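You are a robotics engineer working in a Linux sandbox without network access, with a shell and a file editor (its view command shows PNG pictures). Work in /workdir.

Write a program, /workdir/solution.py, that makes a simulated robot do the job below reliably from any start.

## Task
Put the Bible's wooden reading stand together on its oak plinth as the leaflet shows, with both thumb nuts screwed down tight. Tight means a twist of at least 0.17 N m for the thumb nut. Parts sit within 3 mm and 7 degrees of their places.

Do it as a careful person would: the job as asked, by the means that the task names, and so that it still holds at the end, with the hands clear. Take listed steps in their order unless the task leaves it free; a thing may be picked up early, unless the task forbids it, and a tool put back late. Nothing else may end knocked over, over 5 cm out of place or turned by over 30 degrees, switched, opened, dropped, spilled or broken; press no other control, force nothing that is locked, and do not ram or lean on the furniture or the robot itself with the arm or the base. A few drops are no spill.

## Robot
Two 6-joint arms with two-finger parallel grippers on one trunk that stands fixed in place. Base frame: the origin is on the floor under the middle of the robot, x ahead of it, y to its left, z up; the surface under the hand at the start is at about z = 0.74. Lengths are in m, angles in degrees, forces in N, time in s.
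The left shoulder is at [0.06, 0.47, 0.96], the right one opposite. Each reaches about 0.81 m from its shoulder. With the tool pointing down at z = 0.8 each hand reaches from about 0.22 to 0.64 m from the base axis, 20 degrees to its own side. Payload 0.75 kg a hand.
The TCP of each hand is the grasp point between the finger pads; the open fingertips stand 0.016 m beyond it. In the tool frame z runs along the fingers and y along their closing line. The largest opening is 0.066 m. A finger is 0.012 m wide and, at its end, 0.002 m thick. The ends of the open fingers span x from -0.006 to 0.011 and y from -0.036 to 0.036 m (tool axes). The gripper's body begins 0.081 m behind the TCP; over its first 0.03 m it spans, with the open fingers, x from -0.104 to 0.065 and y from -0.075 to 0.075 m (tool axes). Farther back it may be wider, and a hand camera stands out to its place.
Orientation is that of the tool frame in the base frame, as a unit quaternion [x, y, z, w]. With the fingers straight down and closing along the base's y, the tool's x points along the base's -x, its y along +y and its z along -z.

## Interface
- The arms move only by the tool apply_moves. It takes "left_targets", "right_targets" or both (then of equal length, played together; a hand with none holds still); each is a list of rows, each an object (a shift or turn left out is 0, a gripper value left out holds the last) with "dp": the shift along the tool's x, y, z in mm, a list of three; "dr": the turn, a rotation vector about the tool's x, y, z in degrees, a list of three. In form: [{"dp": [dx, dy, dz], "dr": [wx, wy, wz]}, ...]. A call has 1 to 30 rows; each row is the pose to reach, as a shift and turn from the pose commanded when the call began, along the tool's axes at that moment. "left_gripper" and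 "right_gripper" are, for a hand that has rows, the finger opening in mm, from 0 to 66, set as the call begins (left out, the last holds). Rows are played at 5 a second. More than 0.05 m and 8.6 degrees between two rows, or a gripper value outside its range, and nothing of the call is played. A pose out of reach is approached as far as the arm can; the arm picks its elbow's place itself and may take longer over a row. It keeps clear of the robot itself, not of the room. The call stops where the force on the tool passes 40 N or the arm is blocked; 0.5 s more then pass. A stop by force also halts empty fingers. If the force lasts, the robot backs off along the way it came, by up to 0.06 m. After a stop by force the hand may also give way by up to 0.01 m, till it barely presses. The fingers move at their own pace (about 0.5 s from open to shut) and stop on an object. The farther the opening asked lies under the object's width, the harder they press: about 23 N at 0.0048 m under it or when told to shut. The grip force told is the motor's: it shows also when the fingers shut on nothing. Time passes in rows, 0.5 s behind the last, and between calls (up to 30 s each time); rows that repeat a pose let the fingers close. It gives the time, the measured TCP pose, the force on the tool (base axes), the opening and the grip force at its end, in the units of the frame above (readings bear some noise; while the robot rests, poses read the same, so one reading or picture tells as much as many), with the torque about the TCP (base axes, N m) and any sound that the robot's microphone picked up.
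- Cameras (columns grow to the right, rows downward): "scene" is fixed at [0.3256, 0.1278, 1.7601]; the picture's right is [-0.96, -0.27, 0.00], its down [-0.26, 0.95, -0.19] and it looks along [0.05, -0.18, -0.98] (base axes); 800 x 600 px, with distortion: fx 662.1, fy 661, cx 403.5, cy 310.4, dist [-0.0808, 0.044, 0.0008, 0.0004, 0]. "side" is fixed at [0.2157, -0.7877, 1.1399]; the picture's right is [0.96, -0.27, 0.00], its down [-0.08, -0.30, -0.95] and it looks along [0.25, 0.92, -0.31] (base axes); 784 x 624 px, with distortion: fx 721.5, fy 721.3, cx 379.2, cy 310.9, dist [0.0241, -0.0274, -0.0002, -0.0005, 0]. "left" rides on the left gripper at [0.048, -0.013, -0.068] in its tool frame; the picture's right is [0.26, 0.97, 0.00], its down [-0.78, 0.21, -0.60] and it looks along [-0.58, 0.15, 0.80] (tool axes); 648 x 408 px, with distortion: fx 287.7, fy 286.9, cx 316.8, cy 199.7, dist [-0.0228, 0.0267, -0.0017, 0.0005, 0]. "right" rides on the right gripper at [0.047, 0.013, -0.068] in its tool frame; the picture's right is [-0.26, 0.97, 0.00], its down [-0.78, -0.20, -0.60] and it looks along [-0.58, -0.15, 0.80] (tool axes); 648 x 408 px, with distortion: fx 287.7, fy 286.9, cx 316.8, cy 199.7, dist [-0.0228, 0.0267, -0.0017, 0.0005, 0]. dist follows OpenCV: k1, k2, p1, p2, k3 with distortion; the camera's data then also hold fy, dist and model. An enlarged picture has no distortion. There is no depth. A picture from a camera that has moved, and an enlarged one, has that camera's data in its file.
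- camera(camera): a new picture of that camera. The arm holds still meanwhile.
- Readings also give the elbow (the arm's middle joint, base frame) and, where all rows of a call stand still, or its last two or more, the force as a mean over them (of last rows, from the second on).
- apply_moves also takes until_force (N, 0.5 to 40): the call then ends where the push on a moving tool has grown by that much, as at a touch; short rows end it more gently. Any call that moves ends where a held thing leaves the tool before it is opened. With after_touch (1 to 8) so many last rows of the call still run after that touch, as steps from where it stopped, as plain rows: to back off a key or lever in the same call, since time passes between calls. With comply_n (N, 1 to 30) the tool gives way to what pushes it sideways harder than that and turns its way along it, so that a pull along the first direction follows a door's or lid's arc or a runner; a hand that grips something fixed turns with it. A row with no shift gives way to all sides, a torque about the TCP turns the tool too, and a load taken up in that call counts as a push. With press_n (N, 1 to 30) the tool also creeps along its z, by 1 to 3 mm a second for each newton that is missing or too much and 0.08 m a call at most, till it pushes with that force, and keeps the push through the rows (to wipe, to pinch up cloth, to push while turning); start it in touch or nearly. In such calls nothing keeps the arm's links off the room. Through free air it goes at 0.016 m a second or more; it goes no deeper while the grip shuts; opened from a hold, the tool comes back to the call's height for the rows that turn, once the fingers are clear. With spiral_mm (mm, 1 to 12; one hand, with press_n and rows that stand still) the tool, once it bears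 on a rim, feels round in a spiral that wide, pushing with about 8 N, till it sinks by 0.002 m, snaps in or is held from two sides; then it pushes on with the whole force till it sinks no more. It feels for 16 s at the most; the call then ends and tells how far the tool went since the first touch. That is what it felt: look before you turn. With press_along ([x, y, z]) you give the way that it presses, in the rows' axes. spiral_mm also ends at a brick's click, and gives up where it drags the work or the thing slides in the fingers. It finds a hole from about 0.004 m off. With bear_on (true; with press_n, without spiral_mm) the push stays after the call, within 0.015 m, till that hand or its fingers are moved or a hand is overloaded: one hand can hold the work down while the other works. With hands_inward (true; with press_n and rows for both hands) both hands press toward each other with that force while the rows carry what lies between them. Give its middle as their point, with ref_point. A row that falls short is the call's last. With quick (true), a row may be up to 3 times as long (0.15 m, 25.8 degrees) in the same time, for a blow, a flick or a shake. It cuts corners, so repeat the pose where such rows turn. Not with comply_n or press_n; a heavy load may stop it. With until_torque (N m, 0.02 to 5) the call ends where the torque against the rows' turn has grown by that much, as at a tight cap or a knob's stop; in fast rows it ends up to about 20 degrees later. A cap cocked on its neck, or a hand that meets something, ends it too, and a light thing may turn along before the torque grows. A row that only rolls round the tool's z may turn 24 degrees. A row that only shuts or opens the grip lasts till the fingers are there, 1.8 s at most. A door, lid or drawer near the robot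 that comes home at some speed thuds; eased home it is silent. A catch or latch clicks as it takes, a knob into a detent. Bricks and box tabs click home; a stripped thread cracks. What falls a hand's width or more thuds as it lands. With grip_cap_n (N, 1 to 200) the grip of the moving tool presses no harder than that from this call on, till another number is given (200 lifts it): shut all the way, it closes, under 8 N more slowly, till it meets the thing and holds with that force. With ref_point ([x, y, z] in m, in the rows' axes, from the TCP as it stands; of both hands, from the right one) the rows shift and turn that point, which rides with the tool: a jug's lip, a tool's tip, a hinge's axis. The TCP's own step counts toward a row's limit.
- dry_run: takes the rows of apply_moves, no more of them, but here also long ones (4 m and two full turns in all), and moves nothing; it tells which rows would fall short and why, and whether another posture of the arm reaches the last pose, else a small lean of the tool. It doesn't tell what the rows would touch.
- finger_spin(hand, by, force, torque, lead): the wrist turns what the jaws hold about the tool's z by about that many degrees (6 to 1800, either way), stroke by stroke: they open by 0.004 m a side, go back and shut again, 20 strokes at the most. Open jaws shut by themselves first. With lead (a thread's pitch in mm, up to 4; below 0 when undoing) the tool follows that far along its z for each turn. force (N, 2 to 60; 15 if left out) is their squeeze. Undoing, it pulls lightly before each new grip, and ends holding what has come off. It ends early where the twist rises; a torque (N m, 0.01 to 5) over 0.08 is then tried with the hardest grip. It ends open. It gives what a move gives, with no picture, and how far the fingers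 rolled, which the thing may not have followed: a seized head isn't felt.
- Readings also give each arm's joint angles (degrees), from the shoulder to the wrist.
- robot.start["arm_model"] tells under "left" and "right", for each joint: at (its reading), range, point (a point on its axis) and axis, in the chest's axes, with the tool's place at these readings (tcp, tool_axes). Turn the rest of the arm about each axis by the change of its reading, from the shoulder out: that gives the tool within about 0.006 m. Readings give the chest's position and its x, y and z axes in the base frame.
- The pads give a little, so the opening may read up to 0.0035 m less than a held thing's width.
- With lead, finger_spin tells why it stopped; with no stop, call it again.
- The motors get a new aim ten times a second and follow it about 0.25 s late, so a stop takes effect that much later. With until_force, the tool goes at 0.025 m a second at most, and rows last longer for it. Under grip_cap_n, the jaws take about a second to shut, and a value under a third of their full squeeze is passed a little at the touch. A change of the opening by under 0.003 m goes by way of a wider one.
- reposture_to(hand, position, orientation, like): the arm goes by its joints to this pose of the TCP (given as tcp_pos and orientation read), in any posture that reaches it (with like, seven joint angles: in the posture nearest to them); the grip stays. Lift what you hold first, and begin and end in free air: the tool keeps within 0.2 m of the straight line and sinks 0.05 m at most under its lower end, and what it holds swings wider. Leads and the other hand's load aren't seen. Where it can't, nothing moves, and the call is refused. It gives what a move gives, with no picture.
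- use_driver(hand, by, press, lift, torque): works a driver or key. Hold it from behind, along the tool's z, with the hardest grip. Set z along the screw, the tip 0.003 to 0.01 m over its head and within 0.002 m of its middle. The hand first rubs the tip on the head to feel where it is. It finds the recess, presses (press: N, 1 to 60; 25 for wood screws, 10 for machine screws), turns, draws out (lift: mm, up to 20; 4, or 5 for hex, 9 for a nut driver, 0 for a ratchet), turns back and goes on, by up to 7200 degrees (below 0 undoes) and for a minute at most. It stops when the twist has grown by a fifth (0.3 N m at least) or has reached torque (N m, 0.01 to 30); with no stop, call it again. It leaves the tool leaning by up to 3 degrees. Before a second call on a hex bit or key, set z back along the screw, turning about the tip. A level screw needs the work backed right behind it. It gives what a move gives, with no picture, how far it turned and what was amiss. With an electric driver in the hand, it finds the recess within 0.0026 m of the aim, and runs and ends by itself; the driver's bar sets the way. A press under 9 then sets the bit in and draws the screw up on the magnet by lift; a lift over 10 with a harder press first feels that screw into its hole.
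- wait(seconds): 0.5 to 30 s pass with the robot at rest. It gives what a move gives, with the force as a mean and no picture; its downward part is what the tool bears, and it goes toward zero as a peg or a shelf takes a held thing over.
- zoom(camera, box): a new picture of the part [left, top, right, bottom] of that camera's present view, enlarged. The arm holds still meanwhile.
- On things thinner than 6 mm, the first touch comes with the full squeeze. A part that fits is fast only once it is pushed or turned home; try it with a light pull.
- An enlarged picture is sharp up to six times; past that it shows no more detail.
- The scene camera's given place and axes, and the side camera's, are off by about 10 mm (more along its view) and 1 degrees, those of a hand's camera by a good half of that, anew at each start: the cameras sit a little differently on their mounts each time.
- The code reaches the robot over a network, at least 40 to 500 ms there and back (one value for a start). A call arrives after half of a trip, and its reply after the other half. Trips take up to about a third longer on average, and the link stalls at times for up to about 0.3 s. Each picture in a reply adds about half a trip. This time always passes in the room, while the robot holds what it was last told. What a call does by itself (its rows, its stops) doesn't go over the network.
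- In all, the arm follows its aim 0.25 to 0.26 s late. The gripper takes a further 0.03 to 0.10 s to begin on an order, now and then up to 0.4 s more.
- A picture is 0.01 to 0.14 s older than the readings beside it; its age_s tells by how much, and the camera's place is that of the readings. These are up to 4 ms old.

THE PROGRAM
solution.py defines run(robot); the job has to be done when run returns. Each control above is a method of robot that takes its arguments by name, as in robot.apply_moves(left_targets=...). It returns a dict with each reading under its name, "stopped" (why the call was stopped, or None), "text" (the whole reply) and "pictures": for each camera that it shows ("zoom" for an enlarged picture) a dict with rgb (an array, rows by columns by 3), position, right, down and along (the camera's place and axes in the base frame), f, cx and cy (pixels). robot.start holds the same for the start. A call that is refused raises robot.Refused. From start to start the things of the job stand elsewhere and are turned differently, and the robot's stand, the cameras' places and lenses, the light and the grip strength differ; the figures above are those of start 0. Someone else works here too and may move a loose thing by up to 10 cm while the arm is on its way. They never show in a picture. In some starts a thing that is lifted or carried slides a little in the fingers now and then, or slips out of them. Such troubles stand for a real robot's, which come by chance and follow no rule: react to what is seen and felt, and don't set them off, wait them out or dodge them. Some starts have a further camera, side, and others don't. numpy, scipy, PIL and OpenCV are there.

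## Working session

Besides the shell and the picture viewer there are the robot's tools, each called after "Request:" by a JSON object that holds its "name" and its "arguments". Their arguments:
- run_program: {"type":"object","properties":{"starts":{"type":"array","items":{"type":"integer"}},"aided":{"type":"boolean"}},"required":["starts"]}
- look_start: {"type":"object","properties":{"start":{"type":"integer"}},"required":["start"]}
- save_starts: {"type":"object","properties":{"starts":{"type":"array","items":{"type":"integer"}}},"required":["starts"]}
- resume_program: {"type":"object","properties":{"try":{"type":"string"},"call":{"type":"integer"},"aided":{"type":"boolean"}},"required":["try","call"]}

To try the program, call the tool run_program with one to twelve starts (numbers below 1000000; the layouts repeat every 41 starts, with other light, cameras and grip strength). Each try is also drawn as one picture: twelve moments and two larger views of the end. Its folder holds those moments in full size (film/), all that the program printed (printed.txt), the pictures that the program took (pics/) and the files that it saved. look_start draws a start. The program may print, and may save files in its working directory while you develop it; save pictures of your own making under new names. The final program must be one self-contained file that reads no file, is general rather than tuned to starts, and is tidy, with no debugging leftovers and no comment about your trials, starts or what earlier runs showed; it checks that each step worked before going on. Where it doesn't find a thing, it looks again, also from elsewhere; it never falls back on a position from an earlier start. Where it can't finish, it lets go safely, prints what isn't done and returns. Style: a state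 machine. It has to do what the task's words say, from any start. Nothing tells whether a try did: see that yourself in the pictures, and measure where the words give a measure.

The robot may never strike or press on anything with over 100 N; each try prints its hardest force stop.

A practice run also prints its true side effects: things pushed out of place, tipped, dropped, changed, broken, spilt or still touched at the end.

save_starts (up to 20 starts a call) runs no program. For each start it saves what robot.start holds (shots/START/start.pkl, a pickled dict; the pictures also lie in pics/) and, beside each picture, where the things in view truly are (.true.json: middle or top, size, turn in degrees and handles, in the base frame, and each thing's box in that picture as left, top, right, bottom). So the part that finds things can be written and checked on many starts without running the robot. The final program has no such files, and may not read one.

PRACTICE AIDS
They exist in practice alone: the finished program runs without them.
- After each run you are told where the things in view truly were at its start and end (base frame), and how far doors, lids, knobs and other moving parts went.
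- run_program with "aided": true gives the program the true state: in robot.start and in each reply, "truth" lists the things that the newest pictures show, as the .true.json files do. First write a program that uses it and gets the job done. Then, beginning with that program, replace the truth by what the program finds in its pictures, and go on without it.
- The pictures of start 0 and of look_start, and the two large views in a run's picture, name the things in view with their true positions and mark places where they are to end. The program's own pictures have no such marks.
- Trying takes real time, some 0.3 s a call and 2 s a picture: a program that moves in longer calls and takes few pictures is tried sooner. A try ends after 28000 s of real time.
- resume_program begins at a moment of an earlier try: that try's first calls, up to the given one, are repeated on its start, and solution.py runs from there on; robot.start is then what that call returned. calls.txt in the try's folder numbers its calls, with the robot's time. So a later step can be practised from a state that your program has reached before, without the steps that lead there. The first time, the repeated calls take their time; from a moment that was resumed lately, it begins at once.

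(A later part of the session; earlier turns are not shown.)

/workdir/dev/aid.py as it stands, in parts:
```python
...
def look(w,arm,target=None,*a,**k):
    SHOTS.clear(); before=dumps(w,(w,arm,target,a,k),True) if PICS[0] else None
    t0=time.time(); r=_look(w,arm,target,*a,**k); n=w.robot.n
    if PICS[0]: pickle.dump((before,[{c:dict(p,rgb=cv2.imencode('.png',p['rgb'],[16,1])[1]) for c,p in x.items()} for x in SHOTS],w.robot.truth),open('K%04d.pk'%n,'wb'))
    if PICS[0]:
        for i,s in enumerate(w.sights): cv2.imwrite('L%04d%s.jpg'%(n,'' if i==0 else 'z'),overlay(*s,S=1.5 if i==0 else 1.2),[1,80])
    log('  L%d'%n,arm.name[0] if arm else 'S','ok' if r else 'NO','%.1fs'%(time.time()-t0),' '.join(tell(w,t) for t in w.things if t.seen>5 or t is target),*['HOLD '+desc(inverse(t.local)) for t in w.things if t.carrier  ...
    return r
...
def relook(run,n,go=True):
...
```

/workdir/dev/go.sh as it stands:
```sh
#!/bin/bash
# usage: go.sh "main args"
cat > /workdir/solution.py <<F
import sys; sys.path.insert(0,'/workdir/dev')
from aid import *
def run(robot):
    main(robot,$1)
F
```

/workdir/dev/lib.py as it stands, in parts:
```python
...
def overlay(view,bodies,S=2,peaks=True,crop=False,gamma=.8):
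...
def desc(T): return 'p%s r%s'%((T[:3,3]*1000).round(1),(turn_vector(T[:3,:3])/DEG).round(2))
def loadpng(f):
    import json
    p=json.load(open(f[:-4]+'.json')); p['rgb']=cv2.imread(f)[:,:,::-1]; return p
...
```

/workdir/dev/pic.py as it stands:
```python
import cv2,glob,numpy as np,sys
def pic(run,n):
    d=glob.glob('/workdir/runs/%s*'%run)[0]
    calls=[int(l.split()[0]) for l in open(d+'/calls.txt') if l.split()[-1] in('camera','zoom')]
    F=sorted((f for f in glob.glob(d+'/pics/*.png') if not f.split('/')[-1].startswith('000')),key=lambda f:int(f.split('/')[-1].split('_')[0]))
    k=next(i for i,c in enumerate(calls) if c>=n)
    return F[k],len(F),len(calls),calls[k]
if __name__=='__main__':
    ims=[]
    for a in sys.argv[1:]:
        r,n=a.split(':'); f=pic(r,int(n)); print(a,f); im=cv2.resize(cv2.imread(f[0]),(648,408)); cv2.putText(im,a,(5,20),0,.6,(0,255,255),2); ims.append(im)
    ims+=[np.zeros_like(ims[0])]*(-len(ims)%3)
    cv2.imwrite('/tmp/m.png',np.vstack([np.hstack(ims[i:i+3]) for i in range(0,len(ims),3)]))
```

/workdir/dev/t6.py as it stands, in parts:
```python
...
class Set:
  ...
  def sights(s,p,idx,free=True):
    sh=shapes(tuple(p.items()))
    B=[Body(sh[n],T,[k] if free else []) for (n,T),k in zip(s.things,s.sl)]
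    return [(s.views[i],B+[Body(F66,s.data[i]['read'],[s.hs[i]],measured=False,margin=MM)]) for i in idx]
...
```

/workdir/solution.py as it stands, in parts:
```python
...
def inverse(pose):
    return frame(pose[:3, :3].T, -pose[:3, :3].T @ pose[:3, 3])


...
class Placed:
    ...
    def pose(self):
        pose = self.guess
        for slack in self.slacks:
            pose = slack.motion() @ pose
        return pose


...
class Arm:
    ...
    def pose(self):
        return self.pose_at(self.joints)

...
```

View /tmp/m.png

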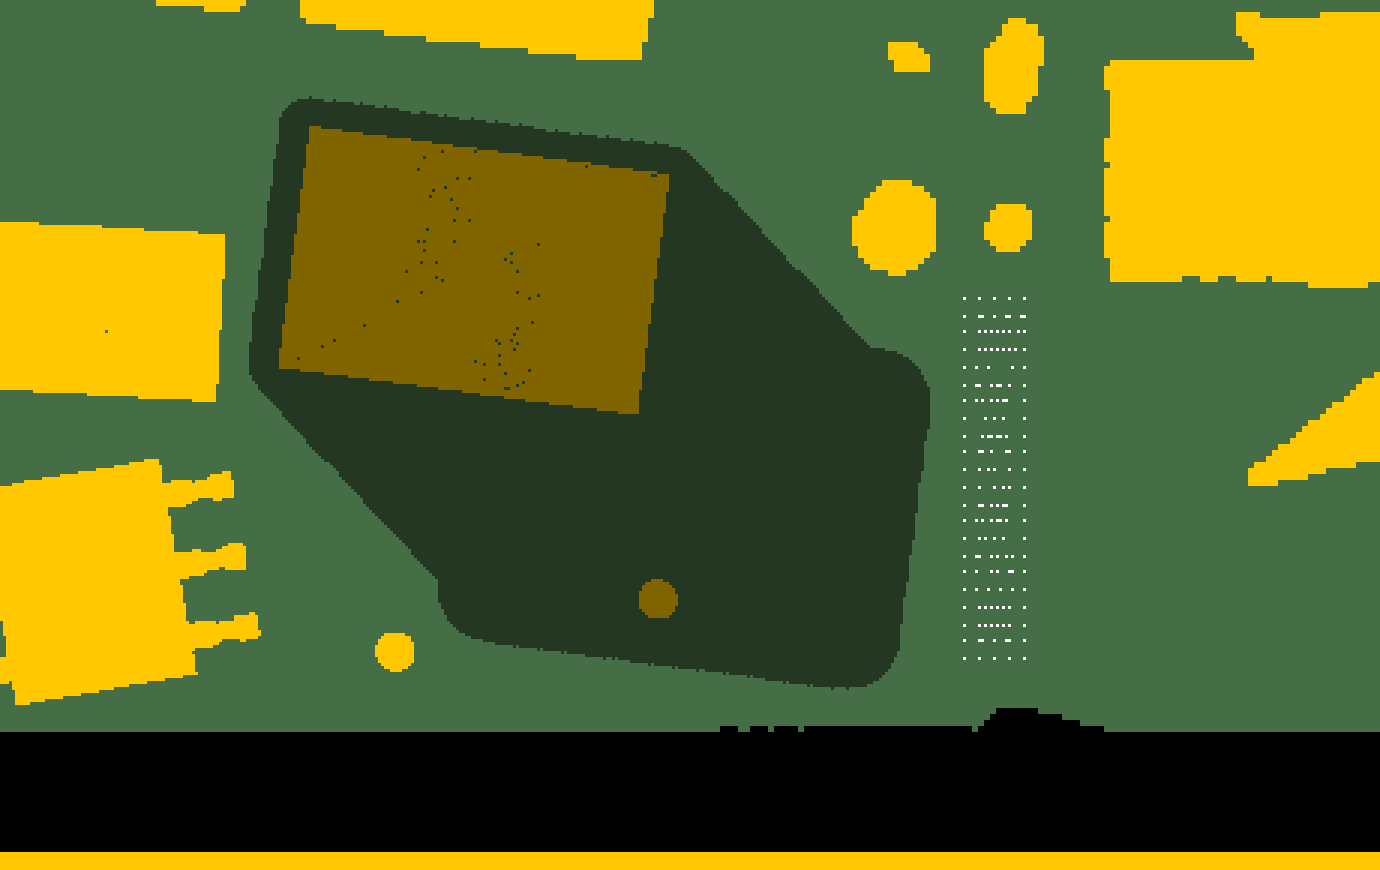

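```bash
cd /workdir/dev; python3 pic.py 054_start105:31 054_start105:35 054_start105:37 054_start105:38 054_start105:40 054_start105:46; sed -n 1284,1347p ../solution.py; sed -n 719,885p ../solution.py
```

```text
054_start105:31 ('/workdir/runs/054_start105/pics/039_right.png', 229, 229, 31)
054_start105:35 ('/workdir/runs/054_start105/pics/045_right.png', 229, 229, 35)
054_start105:37 ('/workdir/runs/054_start105/pics/048_right.png', 229, 229, 37)
054_start105:38 ('/workdir/runs/054_start105/pics/049_zoom.png', 229, 229, 38)
054_start105:40 ('/workdir/runs/054_start105/pics/051_right.png', 229, 229, 40)
054_start105:46 ('/workdir/runs/054_start105/pics/059_right.png', 229, 229, 46)
    def find_in_hand(self, arm, view):
        """Finds where a held part is between the fingers, even if it has slid or turned a good way."""
        load, view = self.load(arm), copy.copy(view)
        view.slacks = []
        others = [Body(thing.shape, thing.pose, measured=False) for thing in self.things if thing is not load]
        others += self.hiding(arm)

        def rated(pose, bonus=0.0):
            body = Body(load.shape, pose, [load.slack(1.3)])
            fit([(view, [body] + others)], 24)
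            return bonus + body.seen * body.support / (body.seen + 4), body.pose

        marks = [rated(load.pose, 0.12)]
        if marks[0][0] < 0.72:
            material = load.shape.material
            credit = np.select([view.covered([body for body in others if body.shape.material in (material, BLACK)]),
                                view.shows(material), view.materials < WHITE], [0, 1, -1], 0)
            pads, steps = carry(arm.pose, PADS), np.linspace(-24, 24, 9) * MM
            poses = [shift(*arm.pose[:3, :3] @ (x, 0, z)) @ spin(arm.pose[:3, 1], degrees * DEG, pads) @ load.pose
                     for x in steps for z in steps for degrees in range(-30, 31, 10)]
            poses += [load.pose @ shift(x) for x in np.arange(-0.1, 0.1, 0.008)]
            poses = [pose for pose in poses if load.shape.distance(carry(inverse(pose), [pads])) < 4 * MM
                     and load.shape.distance(carry(inverse(pose), [view.pose[:3, 3]])) > 12 * MM]
            poses.sort(key=lambda pose: -credit[view.covered([Body(load.shape, pose)])].sum())
            marks += map(rated, poses[:5])
        mark, pose = max(marks, key=lambda each: each[0])
        if mark > 0.42:
            load.put(rigid(pose))

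    def match(self, arm, views, radius, widened):
        """Fits all things that are near to the views, and once more without those that do not fit."""
        eye = views[0].pose[:3, 3]
        near = [thing for thing in self.things if any(
            view.inside(view.project(thing.points(10 * MM)), -10).any() for view in views)]
        doubted = [thing for thing in near if thing not in widened
                   and np.linalg.norm(thing.points(10 * MM) - eye, axis=1).min() > 0.16 + 1.3 * (eye[2] - TABLE)]
        for thing in self.things:
            thing.support = thing.seen = thing.colour = 0.0
        for _ in range(2):
            slacks = {None: [], **{each: [each.slack()] for each in self.arms}}
            for thing in sorted(self.things, key=lambda thing: isinstance(thing.carrier, Thing)):
                slacks[thing] = [thing.slack(widened.get(thing, 1))] + slacks[thing.carrier]
            bodies = {thing: Body(thing.shape, thing.pose, slacks[thing], thing not in doubted) for thing in near}
            views[0].slacks = slacks[arm]
            sights = [(view, list(bodies.values()) + self.hiding(arm if view is views[0] else None, slacks))
                      for view in views]
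            fit(sights, int(radius))
            measured = [thing for thing in near if thing not in doubted]
            for thing in measured:
                body = bodies[thing]
                thing.support, thing.seen = body.support, body.seen
                thing.colour = max(view.colour_match(body, [other for other in shown if other is not body])
                                   for view, shown in sights)
            wrong = [thing for thing in measured if thing.seen > 12 and not thing.shown and thing not in widened]
            if not wrong:
                break
            doubted += wrong
        return slacks, bodies


# ---------------------------------------------------------- finding things

WORK_MIDDLE, WORK_BOUNDS = np.array([0.46, -0.08]), ((0.18, 0.74), (-0.7, 0.42))



class Edges:
    """The model edges that a view should show, and the picture's edges near each of them."""

    CHOICES = 4

    def __init__(self, view, bodies, slacks, radius):
        self.view = view
        camera = view.pose
        eye = camera[:3, 3]
        parts = []
        for index, body in enumerate(bodies):
            if body.measured:
                pose = body.pose
                points, tangents, pits = body.shape.edges(carry(inverse(pose), eye))
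                parts.append(np.hstack([carry(pose, points), tangents @ pose[:3, :3].T,
                                        pits @ pose[:3, :3].T, np.full((len(points), 1), index)]))
        arms = [body for body in bodies if body.shape.material == BLACK and not body.measured]
        things = [body for body in bodies if body not in arms]
        table = np.vstack(parts + [np.zeros((0, 10))])
        table = table[view.inside(view.project(table[:, :3]))]
        table = table[cast(eye, table[:, :3], things, 0.25 * MM)[0] > 1]
        points, tangents, pits = table[:, :3], table[:, 3:6], table[:, 6:9]
        distance = np.linalg.norm(points - eye, axis=1)
        outward = np.cross(unit(points - eye), tangents)
        squareness = np.linalg.norm(outward, axis=1)
        outward = unit(outward)
        aside = outward * np.maximum(0.7 * MM, 1.5 * distance / view.focal[0])[:, None]
        far_a, stuff_a, normal_a = cast(eye, points - aside, things)
        far_b, stuff_b, normal_b = cast(eye, points + aside, things)
        by_arm = ((cast(eye, points - aside, arms)[0] < far_a) | (cast(eye, points + aside, arms)[0] < far_b))

        contrast = COLOURS[stuff_b] - COLOURS[stuff_a]
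        differ = stuff_a != stuff_b
        pit = np.sum(pits * outward, 1)
        is_pit = ~differ & (np.abs(pit) > 0.15) & (stuff_a != MAT)
        gap = np.abs(np.minimum(far_a, 9) - np.minimum(far_b, 9)) * distance
        crease = ~differ & (stuff_a != MAT) & ((np.sum(normal_a * normal_b, 1) < 0.75) | (gap > 15 * MM))
        contrast[is_pit] = np.outer(-np.sign(pit[is_pit]), (0, 0, 0.3))
        weight = np.select([differ, is_pit, crease], [1.0, 0.6, 0.4]) * np.clip(squareness * 1.5, 0, 1)
        own = np.array([body.shape.material for body in bodies])[table[:, 9].astype(int)]
        weight[((stuff_a == BLACK) | (stuff_b == BLACK)) != (own == BLACK)] = 0
        if arms:
            weight[by_arm & view.read(view.greys, points, True)] = 0
        weight[(own == BLACK) & ~differ] = 0
        weight[np.minimum(far_a, far_b) < 1 - 8 * MM / distance] = 0

        tops = [np.isin(stuff, (OAK, WALNUT)) & (normal[:, 2] > 0.95)
                for stuff, normal in ((stuff_a, normal_a), (stuff_b, normal_b))]
        glossy = (tops[0] | tops[1]) & (eye[2] - points[:, 2] < 0.75 * distance)

        keep = weight > 0.1
        points, tangents, outward = points[keep], tangents[keep], outward[keep]
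        self.points, self.outward, self.weight, self.contrast = points, outward, weight[keep], contrast[keep]
        self.owner, self.shiny, self.glossy = table[keep, 9].astype(int), own[keep] == BRASS, glossy[keep]
        self.by_arm = by_arm[keep]  # where the arm's rough outline leaves open whether the edge shows
        self.pixels = view.project(points)
        self.along = unit(view.project(points + 1e-4 * tangents) - self.pixels)
        self.normal = self.along[:, ::-1] * (1, -1)
        growth = np.sum((view.project(points + 1e-4 * outward) - self.pixels) * self.normal, 1) / 1e-4
        self.normal *= np.sign(growth)[:, None]
        gradients = outward * np.abs(growth)[:, None]
        self.jacobian = np.zeros((len(points), 6 * len(slacks)))
        for k, slack in enumerate(slacks):
            sign = np.array([(slack in body.slacks) - (slack in view.slacks) for body in bodies])
            self.jacobian[:, 6 * k:6 * k + 6] = slack.effect(points, gradients) * sign[self.owner, None]
        self.offsets, self.strengths = self.search(radius)

    def search(self, radius):
        if not len(self.points):
            return np.zeros((0, self.CHOICES)), np.zeros((0, self.CHOICES))
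        steps = np.arange(-radius - 3, radius + 4)
        line = self.pixels[:, None] + steps[:, None] * self.normal[:, None]
        rgb = sum(self.view.sample(line + t * self.along[:, None]) for t in (-2, -1, 0, 1, 2)) / 5
        tone = tones(rgb)
        glare = self.shiny[:, None] * np.clip((rgb[..., 0] - 235) / 18, 0, 1)
        tone[..., 1] += glare * np.maximum(0.7 - tone[..., 1], 0)
        slope = np.linalg.norm(rgb[:, 2:] - rgb[:, :-2], axis=2)
        before, here, after = slope[:, 1:-3], slope[:, 2:-2], slope[:, 3:-1]
        peak = (here >= before) & (here > after) & self.view.inside(line[:, 3:-3])
        refined = steps[3:-3] + 0.5 * (before - after) / np.minimum(before - 2 * here + after, -1e-6)
        change = (tone[:, 6:] + tone[:, 5:-1] - tone[:, :-6] - tone[:, 1:-5]) / 2
        sharp = tone[:, 4:-2, 2] - tone[:, 2:-4, 2]
        trust = np.where(np.abs(self.contrast[:, 2:]) > 0.7, (1, 1, 0.3), (1, 1, 0.08))
        template = self.contrast * trust
        match = np.einsum("nsc,nc->ns", change, template) / (np.sum(template * self.contrast, 1) + 1e-9)[:, None]
        coloured = np.abs(self.contrast[:, :2]).sum(1) > 0
        shading = np.where(self.contrast[:, 2:] == 0, np.abs(sharp), sharp * np.sign(self.contrast[:, 2:]))
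        strength = np.where(coloured[:, None], np.minimum(match * 1.6, 1) * np.minimum(here / 14, 1),
                            (shading - 0.03) / 0.14)
        washed_out = 0.7 * self.glossy[:, None] * np.clip((np.abs(sharp) - 0.03) / 0.14, 0, 1)
        strength = np.clip(strength, washed_out, 1) * peak
        if self.by_arm.any():
            strength[self.by_arm] *= ~self.view.at(self.view.greys, line[self.by_arm, 3:-3], True)
        rank = strength * (0.7 + 0.3 * here / (here.max(1, keepdims=True) + 1e-9))
        best = np.argsort(-rank * (1 - 0.3 * np.abs(steps[3:-3]) / radius), axis=1)[:, :self.CHOICES]
        return np.take_along_axis(refined * peak, best, 1), np.take_along_axis(rank, best, 1)


def settle(jacobian, weight, offsets, strengths, values, starts, widths):
    """Pulls each start to the nearest pose at which model and picture edges meet; gives the best."""
    size = len(values)
    steps = starts - values
    for width in widths:
        misses = offsets - (steps @ jacobian.T)[:, :, None]
        votes = strengths * np.exp(-0.5 * np.minimum((misses / width) ** 2, 40))
        total = votes.sum(2)
        miss = (votes * misses).sum(2) / total.clip(1e-9)
        trust = weight * total / (total + 0.2) / (2 * width ** 2)
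        information = (jacobian.T * trust[:, None]) @ jacobian + np.eye(size)
        pull = (trust * miss) @ jacobian - (values + steps)
        steps = steps + np.linalg.solve(information, pull[:, :, None])[:, :, 0]
    misses = offsets - (steps @ jacobian.T)[:, :, None]
    agreement = (strengths * np.exp(-0.5 * np.minimum((misses / max(1.5, widths[-1])) ** 2, 40))).max(2)
    best = np.argmax(agreement @ weight - 0.7 * np.sum((values + steps) ** 2, 1))
    return values + steps[best], agreement[best], information[best]


def fit(sights, radius=30):
    """Moves the slacks of (view, bodies) pairs till the shapes lie on the pictures' edges.

    Each body is left with how much of its edges was in sight (seen) and the share
    of those that the pictures bear out (support). A long thing's sides fit anywhere
    along it, so its support is never much more than that of its ends.
    """
    bodies = list(dict.fromkeys(body for _, shown in sights for body in shown))
    slacks = list(dict.fromkeys(s for placed in [view for view, _ in sights] + bodies for s in placed.slacks))
    random = np.random.default_rng(1)
    for reach in [r for r in (radius, radius // 2) if r > 8] + [8, 4]:
        found = [Edges(view, shown, slacks, reach) for view, shown in sights]
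        jacobian, weight, offsets, strengths, outward, by_arm = (
            np.concatenate([getattr(edges, name) for edges in found])
            for name in ("jacobian", "weight", "offsets", "strengths", "outward", "by_arm"))
        values = np.concatenate([slack.value for slack in slacks])
        starts = values[None]
        if reach > 8 and len(weight):
            scatter = random.normal(size=(15, len(values)))
            moved = np.sqrt(np.mean((scatter @ jacobian.T) ** 2))
            starts = np.vstack([starts, values + scatter * min(1.2, 0.45 * reach / (moved + 1e-9))])
        widths = np.geomspace(reach / 3.5, max(0.9, reach / 14), 9)
        values, agreement, information = settle(jacobian, weight, offsets, strengths, values, starts, widths)
        doubt = np.linalg.inv(information)
        for k, slack in enumerate(slacks):
            own = slice(6 * k, 6 * k + 6)
            slack.value, slack.doubt = values[own], doubt[own, own]
    owners = np.array([bodies.index(shown[k]) for edges, (_, shown) in zip(found, sights) for k in edges.owner])
    for index, body in enumerate(bodies):
        mine = ~by_arm & (owners == index)
        body.seen = float(weight[mine].sum())
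        overall = float(agreement[mine] @ weight[mine]) / (body.seen + 1e-9)
        ends = weight[mine] * (outward[mine] @ body.pose[:3, 0]) ** 2
        body.support = min(overall, 0.13 + float(agreement[mine] @ ends + 3 * overall) / (ends.sum() + 3))


# -------------------------------------------------------------------- arms

UPPER_ARM, UPPER_BEND, FOREARM, HAND = 0.3059, 11.31 * DEG, 0.3, 0.2
LOWEST = np.array([-175, -104, 2, -175, -105, -175]) * DEG
HIGHEST = np.array([175, 70, 178, 175, 126, 175]) * DEG
# How far each soft joint hangs from its command, and how far friction holds it back.
SAG = np.array([0, 0.6, -0.3, -0.1, 0.9, 0]) * DEG
PLAY = np.array([0.1, 0.7, 0.25, 0.1, 0.15, 0.1]) * DEG
# How large the errors of the six joint readings and of the arm's place may be.
ERROR_SIZES = np.r_[np.array([1.2, 0.7, 0.7, 3.5, 1.5, 1.5]) * DEG, np.array([13, 13, 7]) * MM]
DOWN = np.diag([-1.0, 1.0, -1.0])
WIDE = 0.066
```

View /tmp/m.png

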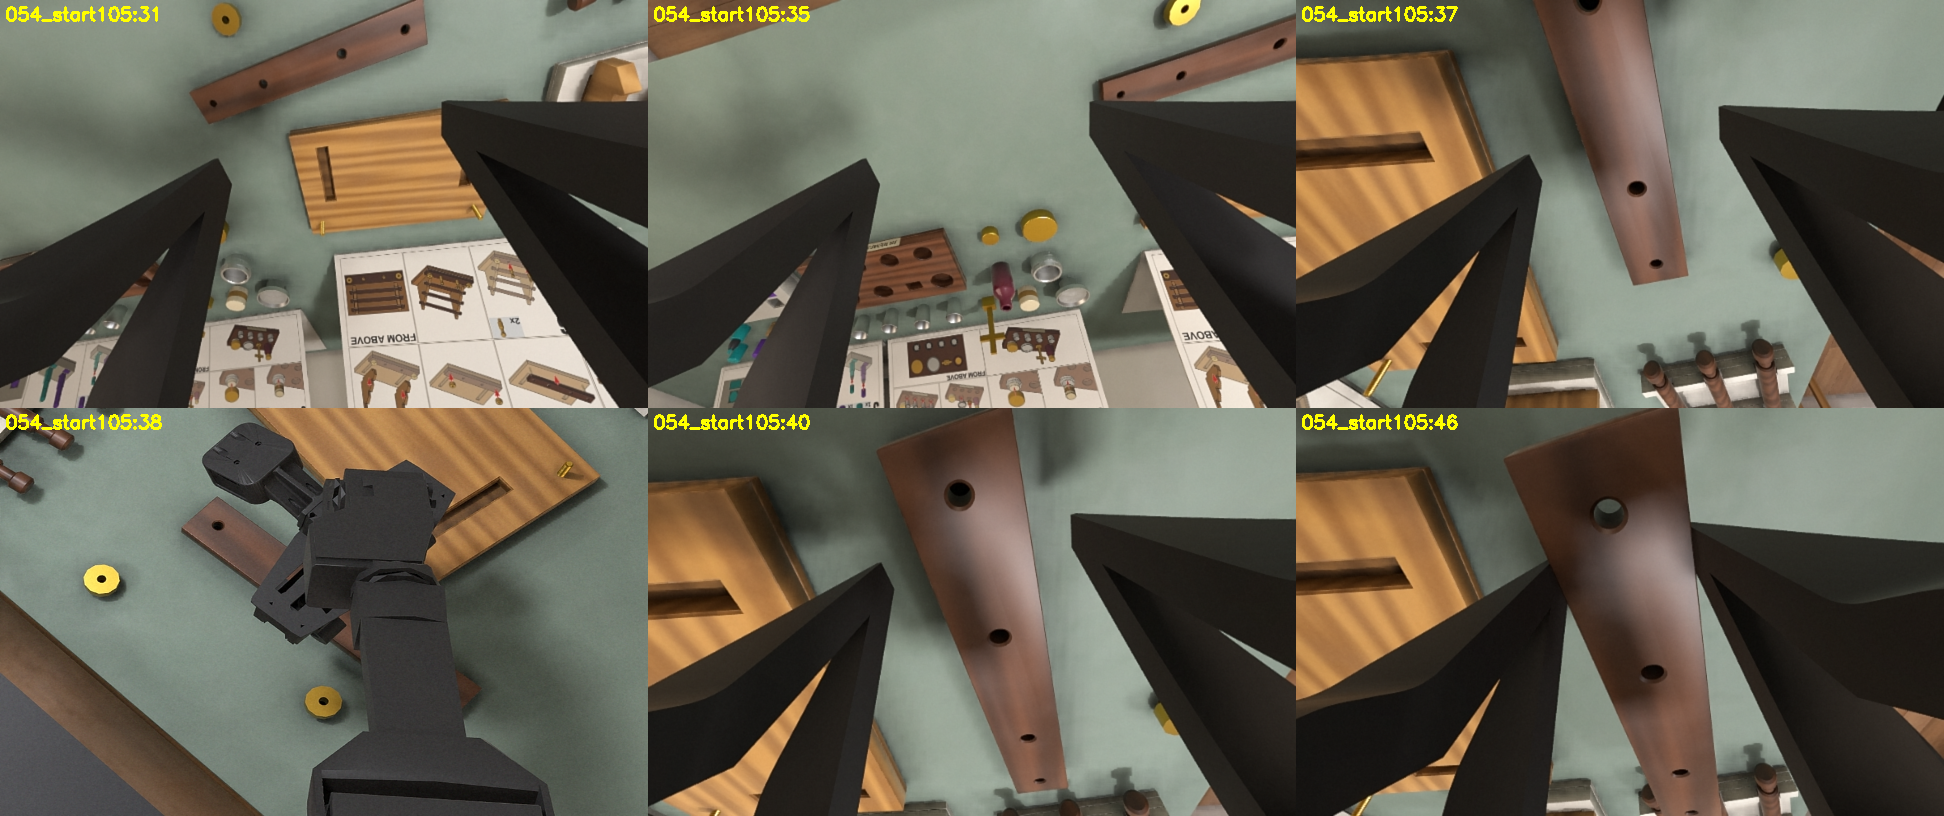

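```bash
cd /workdir/dev; ./go.sh "until=lambda job,name: name=='slide' or job.world.robot.n>56"
```

```text
(no output)
```

Request:
{"name": "run_program", "arguments": {"starts": [105]}}

```text
start 105: the program ran to its end; ended at 114 s after 58 calls; force stops 0; side effects: none; picture: runs/056_start105/film.png
truly, at the start (base frame, m): oak plinth middle [0.544, -0.109, 0.762], turned 82.0 degrees; notched side middle [0.518, 0.15, 0.816], turned -93.0 degrees; page peg middle [0.492, 0.216, 0.775], turned -93.0 degrees; notched side middle [0.515, 0.09, 0.816], turned -93.0 degrees; page peg middle [0.548, 0.213, 0.775], turned -93.0 degrees; round rail middle [0.29, 0.141, 0.76], turned -80.0 degrees; round rail middle [0.337, 0.149, 0.76], turned -80.0 degrees; round rail middle [0.385, 0.157, 0.76], turned -80.0 degrees; ledge bar middle [0.386, -0.181, 0.747], turned -87.0 degrees; thumb nut middle [0.326, -0.232, 0.747], turned 139.0 degrees; thumb nut middle [0.29, -0.055, 0.747], turned 38.0 degrees; rail cradle middle [0.337, 0.149, 0.75], turned -80.0 degrees; parts block middle [0.517, 0.155, 0.749], turned -93.0 degrees; bronze altar middle [0.303, 0.359, 0.758], turned -97.0 degrees; wash basin middle [0.377, 0.359, 0.757], turned -90.0 degrees; pillar middle [0.454, 0.359, 0.786], turned -90.0 degrees
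truly, at the end (base frame, m): oak plinth middle [0.544, -0.109, 0.762], turned 82.0 degrees; notched side middle [0.518, 0.15, 0.816], turned -93.0 degrees; page peg middle [0.492, 0.216, 0.775], turned -93.0 degrees; notched side middle [0.515, 0.09, 0.816], turned -93.0 degrees; page peg middle [0.548, 0.213, 0.775], turned -93.0 degrees; round rail middle [0.29, 0.141, 0.76], turned -80.0 degrees; round rail middle [0.337, 0.149, 0.76], turned -80.0 degrees; round rail middle [0.385, 0.157, 0.76], turned -80.0 degrees; ledge bar middle [0.41, -0.453, 0.747], turned 179.0 degrees; thumb nut middle [0.326, -0.232, 0.747], turned 139.0 degrees; thumb nut middle [0.29, -0.055, 0.747], turned 38.0 degrees; flask cap middle [0.565, -0.465, 0.748], turned 90.0 degrees; tin lid middle [0.565, -0.39, 0.749], turned 90.0 degrees; juice flask middle [0.655, -0.465, 0.779], turned -90.0 degrees; bread tin middle [0.655, -0.39, 0.755], turned -90.0 degrees; bread table middle [0.34, 0.56, 0.758], turned -94.0 degrees
HALT == #58 113s/127s make_way le
```

```bash
cd /workdir/dev; cp fallback_054.py ../solution.py; cat ../runs/056_start105/log.txt | cut -c1-220 | tail -32; ls ../runs/056_start105/
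```

```text
   #33 67s n11 r [ 292.4 -429.1 1007.1] F[8 2 3] o66.1 tz0.01 
  L34 r ok 1.5s le168:0.89/0.8 nu40:0.95/1.0
  L35 r ok 1.3s le167:0.89/0.8 nu41:0.95/1.0
== #35 67s/84s make_way 
== #35 67s/84s route le
== #35 67s/84s approach le r[-3 0 13 t0 c0.0]
   #36 75s n16 r [ 383.9 -184.   818.1] F[-7 -7  3] o56.0 tz0.05 right_gripper=56.0 
  L38 r ok 5.1s PL276:0.86/1.0 BL43:0.46/0.6 CR162:0.57/0.5 ra41:0.70/0.8 ra128:0.80/0.9 ra103:0.76/0.8 le215:0.82/0.9 nu79:0.89/1.0
== #38 75s/94s pick le
   #39 81s n4 r [ 384.3 -182.7  783.9] F[0 1 5] o56.0 tz-0.05 
  L40 r ok 1.5s PL118:0.70/1.0 ra10:0.68/0.2 ra16:0.57/0.5 ra24:0.50/0.7 le160:0.82/0.9
   #41 84s n3 r [ 384.4 -182.6  769.7] F[-1 -1  5] o56.0 tz0.09 
   #42 85s n2 r [ 384.5 -182.8  765.9] F[-5 -5  4] o56.0 tz-0.06 
   #43 86s n2 r [ 386.  -181.1  763. ] F[-3 -2  4] o56.0 tz0.09 
   #44 88s n2 r [ 386.4 -180.8  762.9] F[-7 -5  4] o37.2 tz0.00 right_gripper=0.0 
   #45 90s n8 r [ 384.4 -182.   802.6] F[ 1  2 -8] o37.2 tz0.02 
  L46 r ok 1.7s PL77:0.76/1.0 BL30:0.38/0.6 ra38:0.67/0.8 ra36:0.68/0.8 ra20:0.48/0.7 le133:0.82/1.0 HOLD p[ 0.4  0.1 22.2] r[ -0.16 179.7   -0.44]
== #46 90s/106s route le
== #46 90s/106s lay_down le
   #47 97s n19 r [ 397.5 -451.7  853. ] F[ 1 -1  4] o37.2 tz-0.05 
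   #48 99s n5 r [ 405.9 -452.9  782.6] F[-8  0  3] o37.2 tz0.08 
  L49 r ok 1.3s le133:0.79/1.0 HOLD p[ 1.   0.2 22.1] r[ -0.24 179.77  -1.11]
   #50 101s n3 r [ 408.3 -454.1  771. ] F[-7 -1  3] o37.2 tz-0.05 
   #51 103s n2 r [ 409.7 -454.5  766.6] F[-4  0  4] o37.2 tz-0.09 
   #52 104s n2 r [ 410.3 -453.8  764.1] F[-1  0  4] o37.2 tz-0.06 
   #53 106s n2 r [ 411.  -453.7  762.5] F[1 0 6] o37.2 tz-0.07 
   #54 107s n2 r [ 411.1 -453.9  761.6] F[ 1  0 12] o37.2 tz-0.04 
   #55 108s n2 r [ 411.1 -453.9  761.5] F[2 0 5] o37.2 tz0.04 
   #56 111s n2 r [ 410.8 -453.9  761.7] F[-3  0  0] o56.3 tz-0.05 right_gripper=56.0 
   #57 113s n7 r [ 408.9 -452.2  812.3] F[ 1  0 -8] o56.3 tz0.08 
  L58 r ok 1.1s le162:0.91/1.0
== #58 113s/127s make_way le
K0020.pk
K0021.pk
K0023.pk
K0024.pk
K0031.pk
K0032.pk
K0034.pk
K0035.pk
K0038.pk
K0040.pk
K0046.pk
K0049.pk
K0058.pk
L0020.jpg
L0021.jpg
L0023.jpg
L0024.jpg
L0031.jpg
L0032.jpg
L0034.jpg
L0035.jpg
L0038.jpg
L0038z.jpg
L0040.jpg
L0046.jpg
L0049.jpg
L0058.jpg
c0000_wake.ck
c0002_survey.ck
c0035_make_way.ck
c0038_pick.ck
c0046_lay_down.ck
c0058_make_way.ck
calls.txt
film
film.png
log.txt
pics
printed.txt
solution.py
```

```bash
cd /workdir/dev; cat > t41.py <<'F'
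from aid import *
from pic import pic
ims=[]
for n in (40,46,49):
    w,arm,target=relook('056_start105',n,False)
    P=loadpng(pic('054_start105',n)[0]); w.robot.camera=lambda **a:{'pictures':{arm.name:P}}
    before=target.pose.copy(); w.look(arm,target); print(n,'moved',desc(inverse(before)@target.pose),target.shown)
    ims.append(overlay(*w.sights[0],S=1))
cv2.imwrite('/tmp/m.png',np.hstack(ims))
F
./py t41.py; sed -n 116,232p ../solution.py
```

```text
  L40 r ok 0.6s PL117:0.70/1.0 ra8:0.61/0.1 ra13:0.79/0.6 ra21:0.62/0.7 le159:0.60/0.9
40 moved p[-0.6  1.6  0. ] r[0.   0.   0.63] True
  L46 r ok 0.7s PL83:0.79/1.0 BL28:0.36/0.6 ra36:0.37/0.8 ra36:0.02/1.0 ra28:0.57/0.8 le132:0.53/0.9 HOLD p[ 0.1  0.  21.4] r[  -0.08 -179.88    0.2 ]
46 moved p[-0.6  4.  -0.5] r[ 0.93 -0.64  0.43] True
  L49 r ok 0.1s le133:0.51/0.9 HOLD p[-0.4  0.1 21.4] r[ -0.08 179.81  -0.35]
49 moved p[ 1.7 -0.2  0.1] r[ 0.06 -0.17  0.17] True


class Shape:
    """A thing as convex solids, which hide what is behind, and as edges. Built in mm."""

    def __init__(self, material):
        self.material = material
        self.solids, self.cones = [], []
        self.points, self.tangents, self.pits = (np.zeros((0, 3)) for _ in range(3))

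    def solid(self, corners, material=None):
        corners = np.asarray(corners, float) * MM
        planes = np.unique(ConvexHull(corners).equations.round(7), axis=0)
        middle = corners.mean(0)
        radius = np.linalg.norm(corners - middle, axis=1).max()
        self.solids.append((planes, middle, radius, material or self.material, corners))

    def edge(self, points, tangents, pits):
        self.points = np.vstack([self.points, points * MM])
        self.tangents = np.vstack([self.tangents, np.broadcast_to(tangents, points.shape)])
        self.pits = np.vstack([self.pits, np.broadcast_to(pits, points.shape)])

    def line(self, a, b, pit=(0, 0, 0), spacing=2.5):
        """A straight edge; pit points to its darker side where it is the rim of a hollow."""
        a, b = np.array(a, float), np.array(b, float)
        count = max(1, round(length(b - a) / spacing))
        self.edge(a + np.outer((np.arange(count) + 0.5) / count, b - a), unit(b - a), pit)

    def ring(self, centre, axis, radius, pit=False):
        u, v = across(axis)
        angles = np.linspace(0, 2 * np.pi, max(16, round(radius * 3)), endpoint=False)
        out = np.outer(np.cos(angles), u) + np.outer(np.sin(angles), v)
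        self.edge(centre + radius * out, np.cross(axis, out), -out * pit)

    def box(self, low, high):
        (x0, y0, z0), (x1, y1, z1) = low, high
        outline = [(x0, y0), (x1, y0), (x1, y1), (x0, y1)]
        self.solid([(x, y, z) for x, y in outline for z in (z0, z1)])
        for a, b in zip(outline, outline[1:] + outline[:1]):
            self.line((*a, z0), (*b, z0))
            self.line((*a, z1), (*b, z1))
            self.line((*a, z0), (*a, z1))

    def plate(self, outline, half):
        """The edges of a (y, z) outline drawn out along x."""
        for a, b in zip(outline, outline[1:] + outline[:1]):
            self.line((-half, *a), (-half, *b))
            self.line((half, *a), (half, *b))
            self.line((-half, *a), (half, *a))

    def slot(self, x, y, z, half_x, half_y):
        outline = [(-half_x, -half_y), (half_x, -half_y), (half_x, half_y), (-half_x, half_y)]
        for a, b in zip(outline, outline[1:] + outline[:1]):
            inward = -unit((a[0] + b[0], a[1] + b[1], 0))
            self.line((x + a[0], y + a[1], z), (x + b[0], y + b[1], z), inward)

    def turned(self, foot, axis, profile, material=None, rings=()):
        """A round body from (place along the axis, radius) pairs."""
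        u, v = across(axis)
        angles = np.arange(16) * np.pi / 8
        out = np.outer(np.cos(angles), u) + np.outer(np.sin(angles), v)
        for (s0, r0), (s1, r1) in zip(profile, profile[1:]):
            a, b = foot + axis * s0, foot + axis * s1
            if s1 > s0:
                self.solid(np.vstack([a + r0 * out, b + r1 * out]), material)
                self.cones.append((a * MM, b * MM, r0 * MM, r1 * MM))
        for s, radius in profile:
            if s in rings:
                self.ring(foot + axis * s, axis, radius)

    @functools.cache
    def skin(self, spacing=2 * MM):
        """Points all over the faces of the solids."""
        points = []
        for *_, corners in self.solids:
            for face in corners[ConvexHull(corners).simplices]:
                sides = np.linalg.norm(np.roll(face, 1, axis=0) - np.roll(face, 2, axis=0), axis=1)
                apex, a, b = np.roll(face, -sides.argmin(), axis=0)
                base = np.linspace(a, b, 2 + int(sides.min() / spacing))
                points.append(np.linspace(base, apex, 2 + int(sides.max() / spacing)).reshape(-1, 3))
        points = np.vstack(points)
        kept = np.unique(np.round(points / (0.7 * spacing)), axis=0, return_index=True)[1]
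        return np.vstack([points[kept]] + [solid[-1] for solid in self.solids if len(solid[-1]) <= 12])

    def distance(self, points):
        """About how far the nearest of these points lies outside the solids."""
        return min((points @ planes[:, :3].T + planes[:, 3]).max(1).min() for planes, *_ in self.solids)

    def edges(self, eye):
        """Points, tangents and pit sides of all edges, with the outlines seen from eye."""
        points, tangents = [self.points], [self.tangents]
        for a, b, r0, r1 in self.cones:
            height, axis = length(b - a), unit(b - a)
            level = (eye - a) @ axis
            out = eye - a - level * axis
            cosine = (r0 + (r1 - r0) * level / height) / (length(out) + 1e-9)
            if abs(cosine) > 0.95:
                continue
            count = max(1, round(height / min(3 * MM, max(1.2 * MM, height / 20))))
            shares = (np.arange(count) + 0.5) / count
            for sign in (1, -1):
                way = cosine * unit(out) + sign * np.sqrt(1 - cosine ** 2) * np.cross(axis, unit(out))
                start, end = a + r0 * way, b + r1 * way
                points.append(start + np.outer(shares, end - start))
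                tangents.append(np.tile(unit(end - start), (count, 1)))
        points = np.vstack(points)
        pits = np.vstack([self.pits, np.zeros((len(points) - len(self.pits), 3))])
        return points, np.vstack(tangents), pits


STUDS = [(-102, -58), (102, -58)]
SLOTS = [(-85, 20), (85, 20)]
NOTCHES = [(-29, 42.3), (5, 76.3), (39, 110.3)]
PEG_HOLES = [-42, 42]
ORIGIN = np.zeros(3)
```

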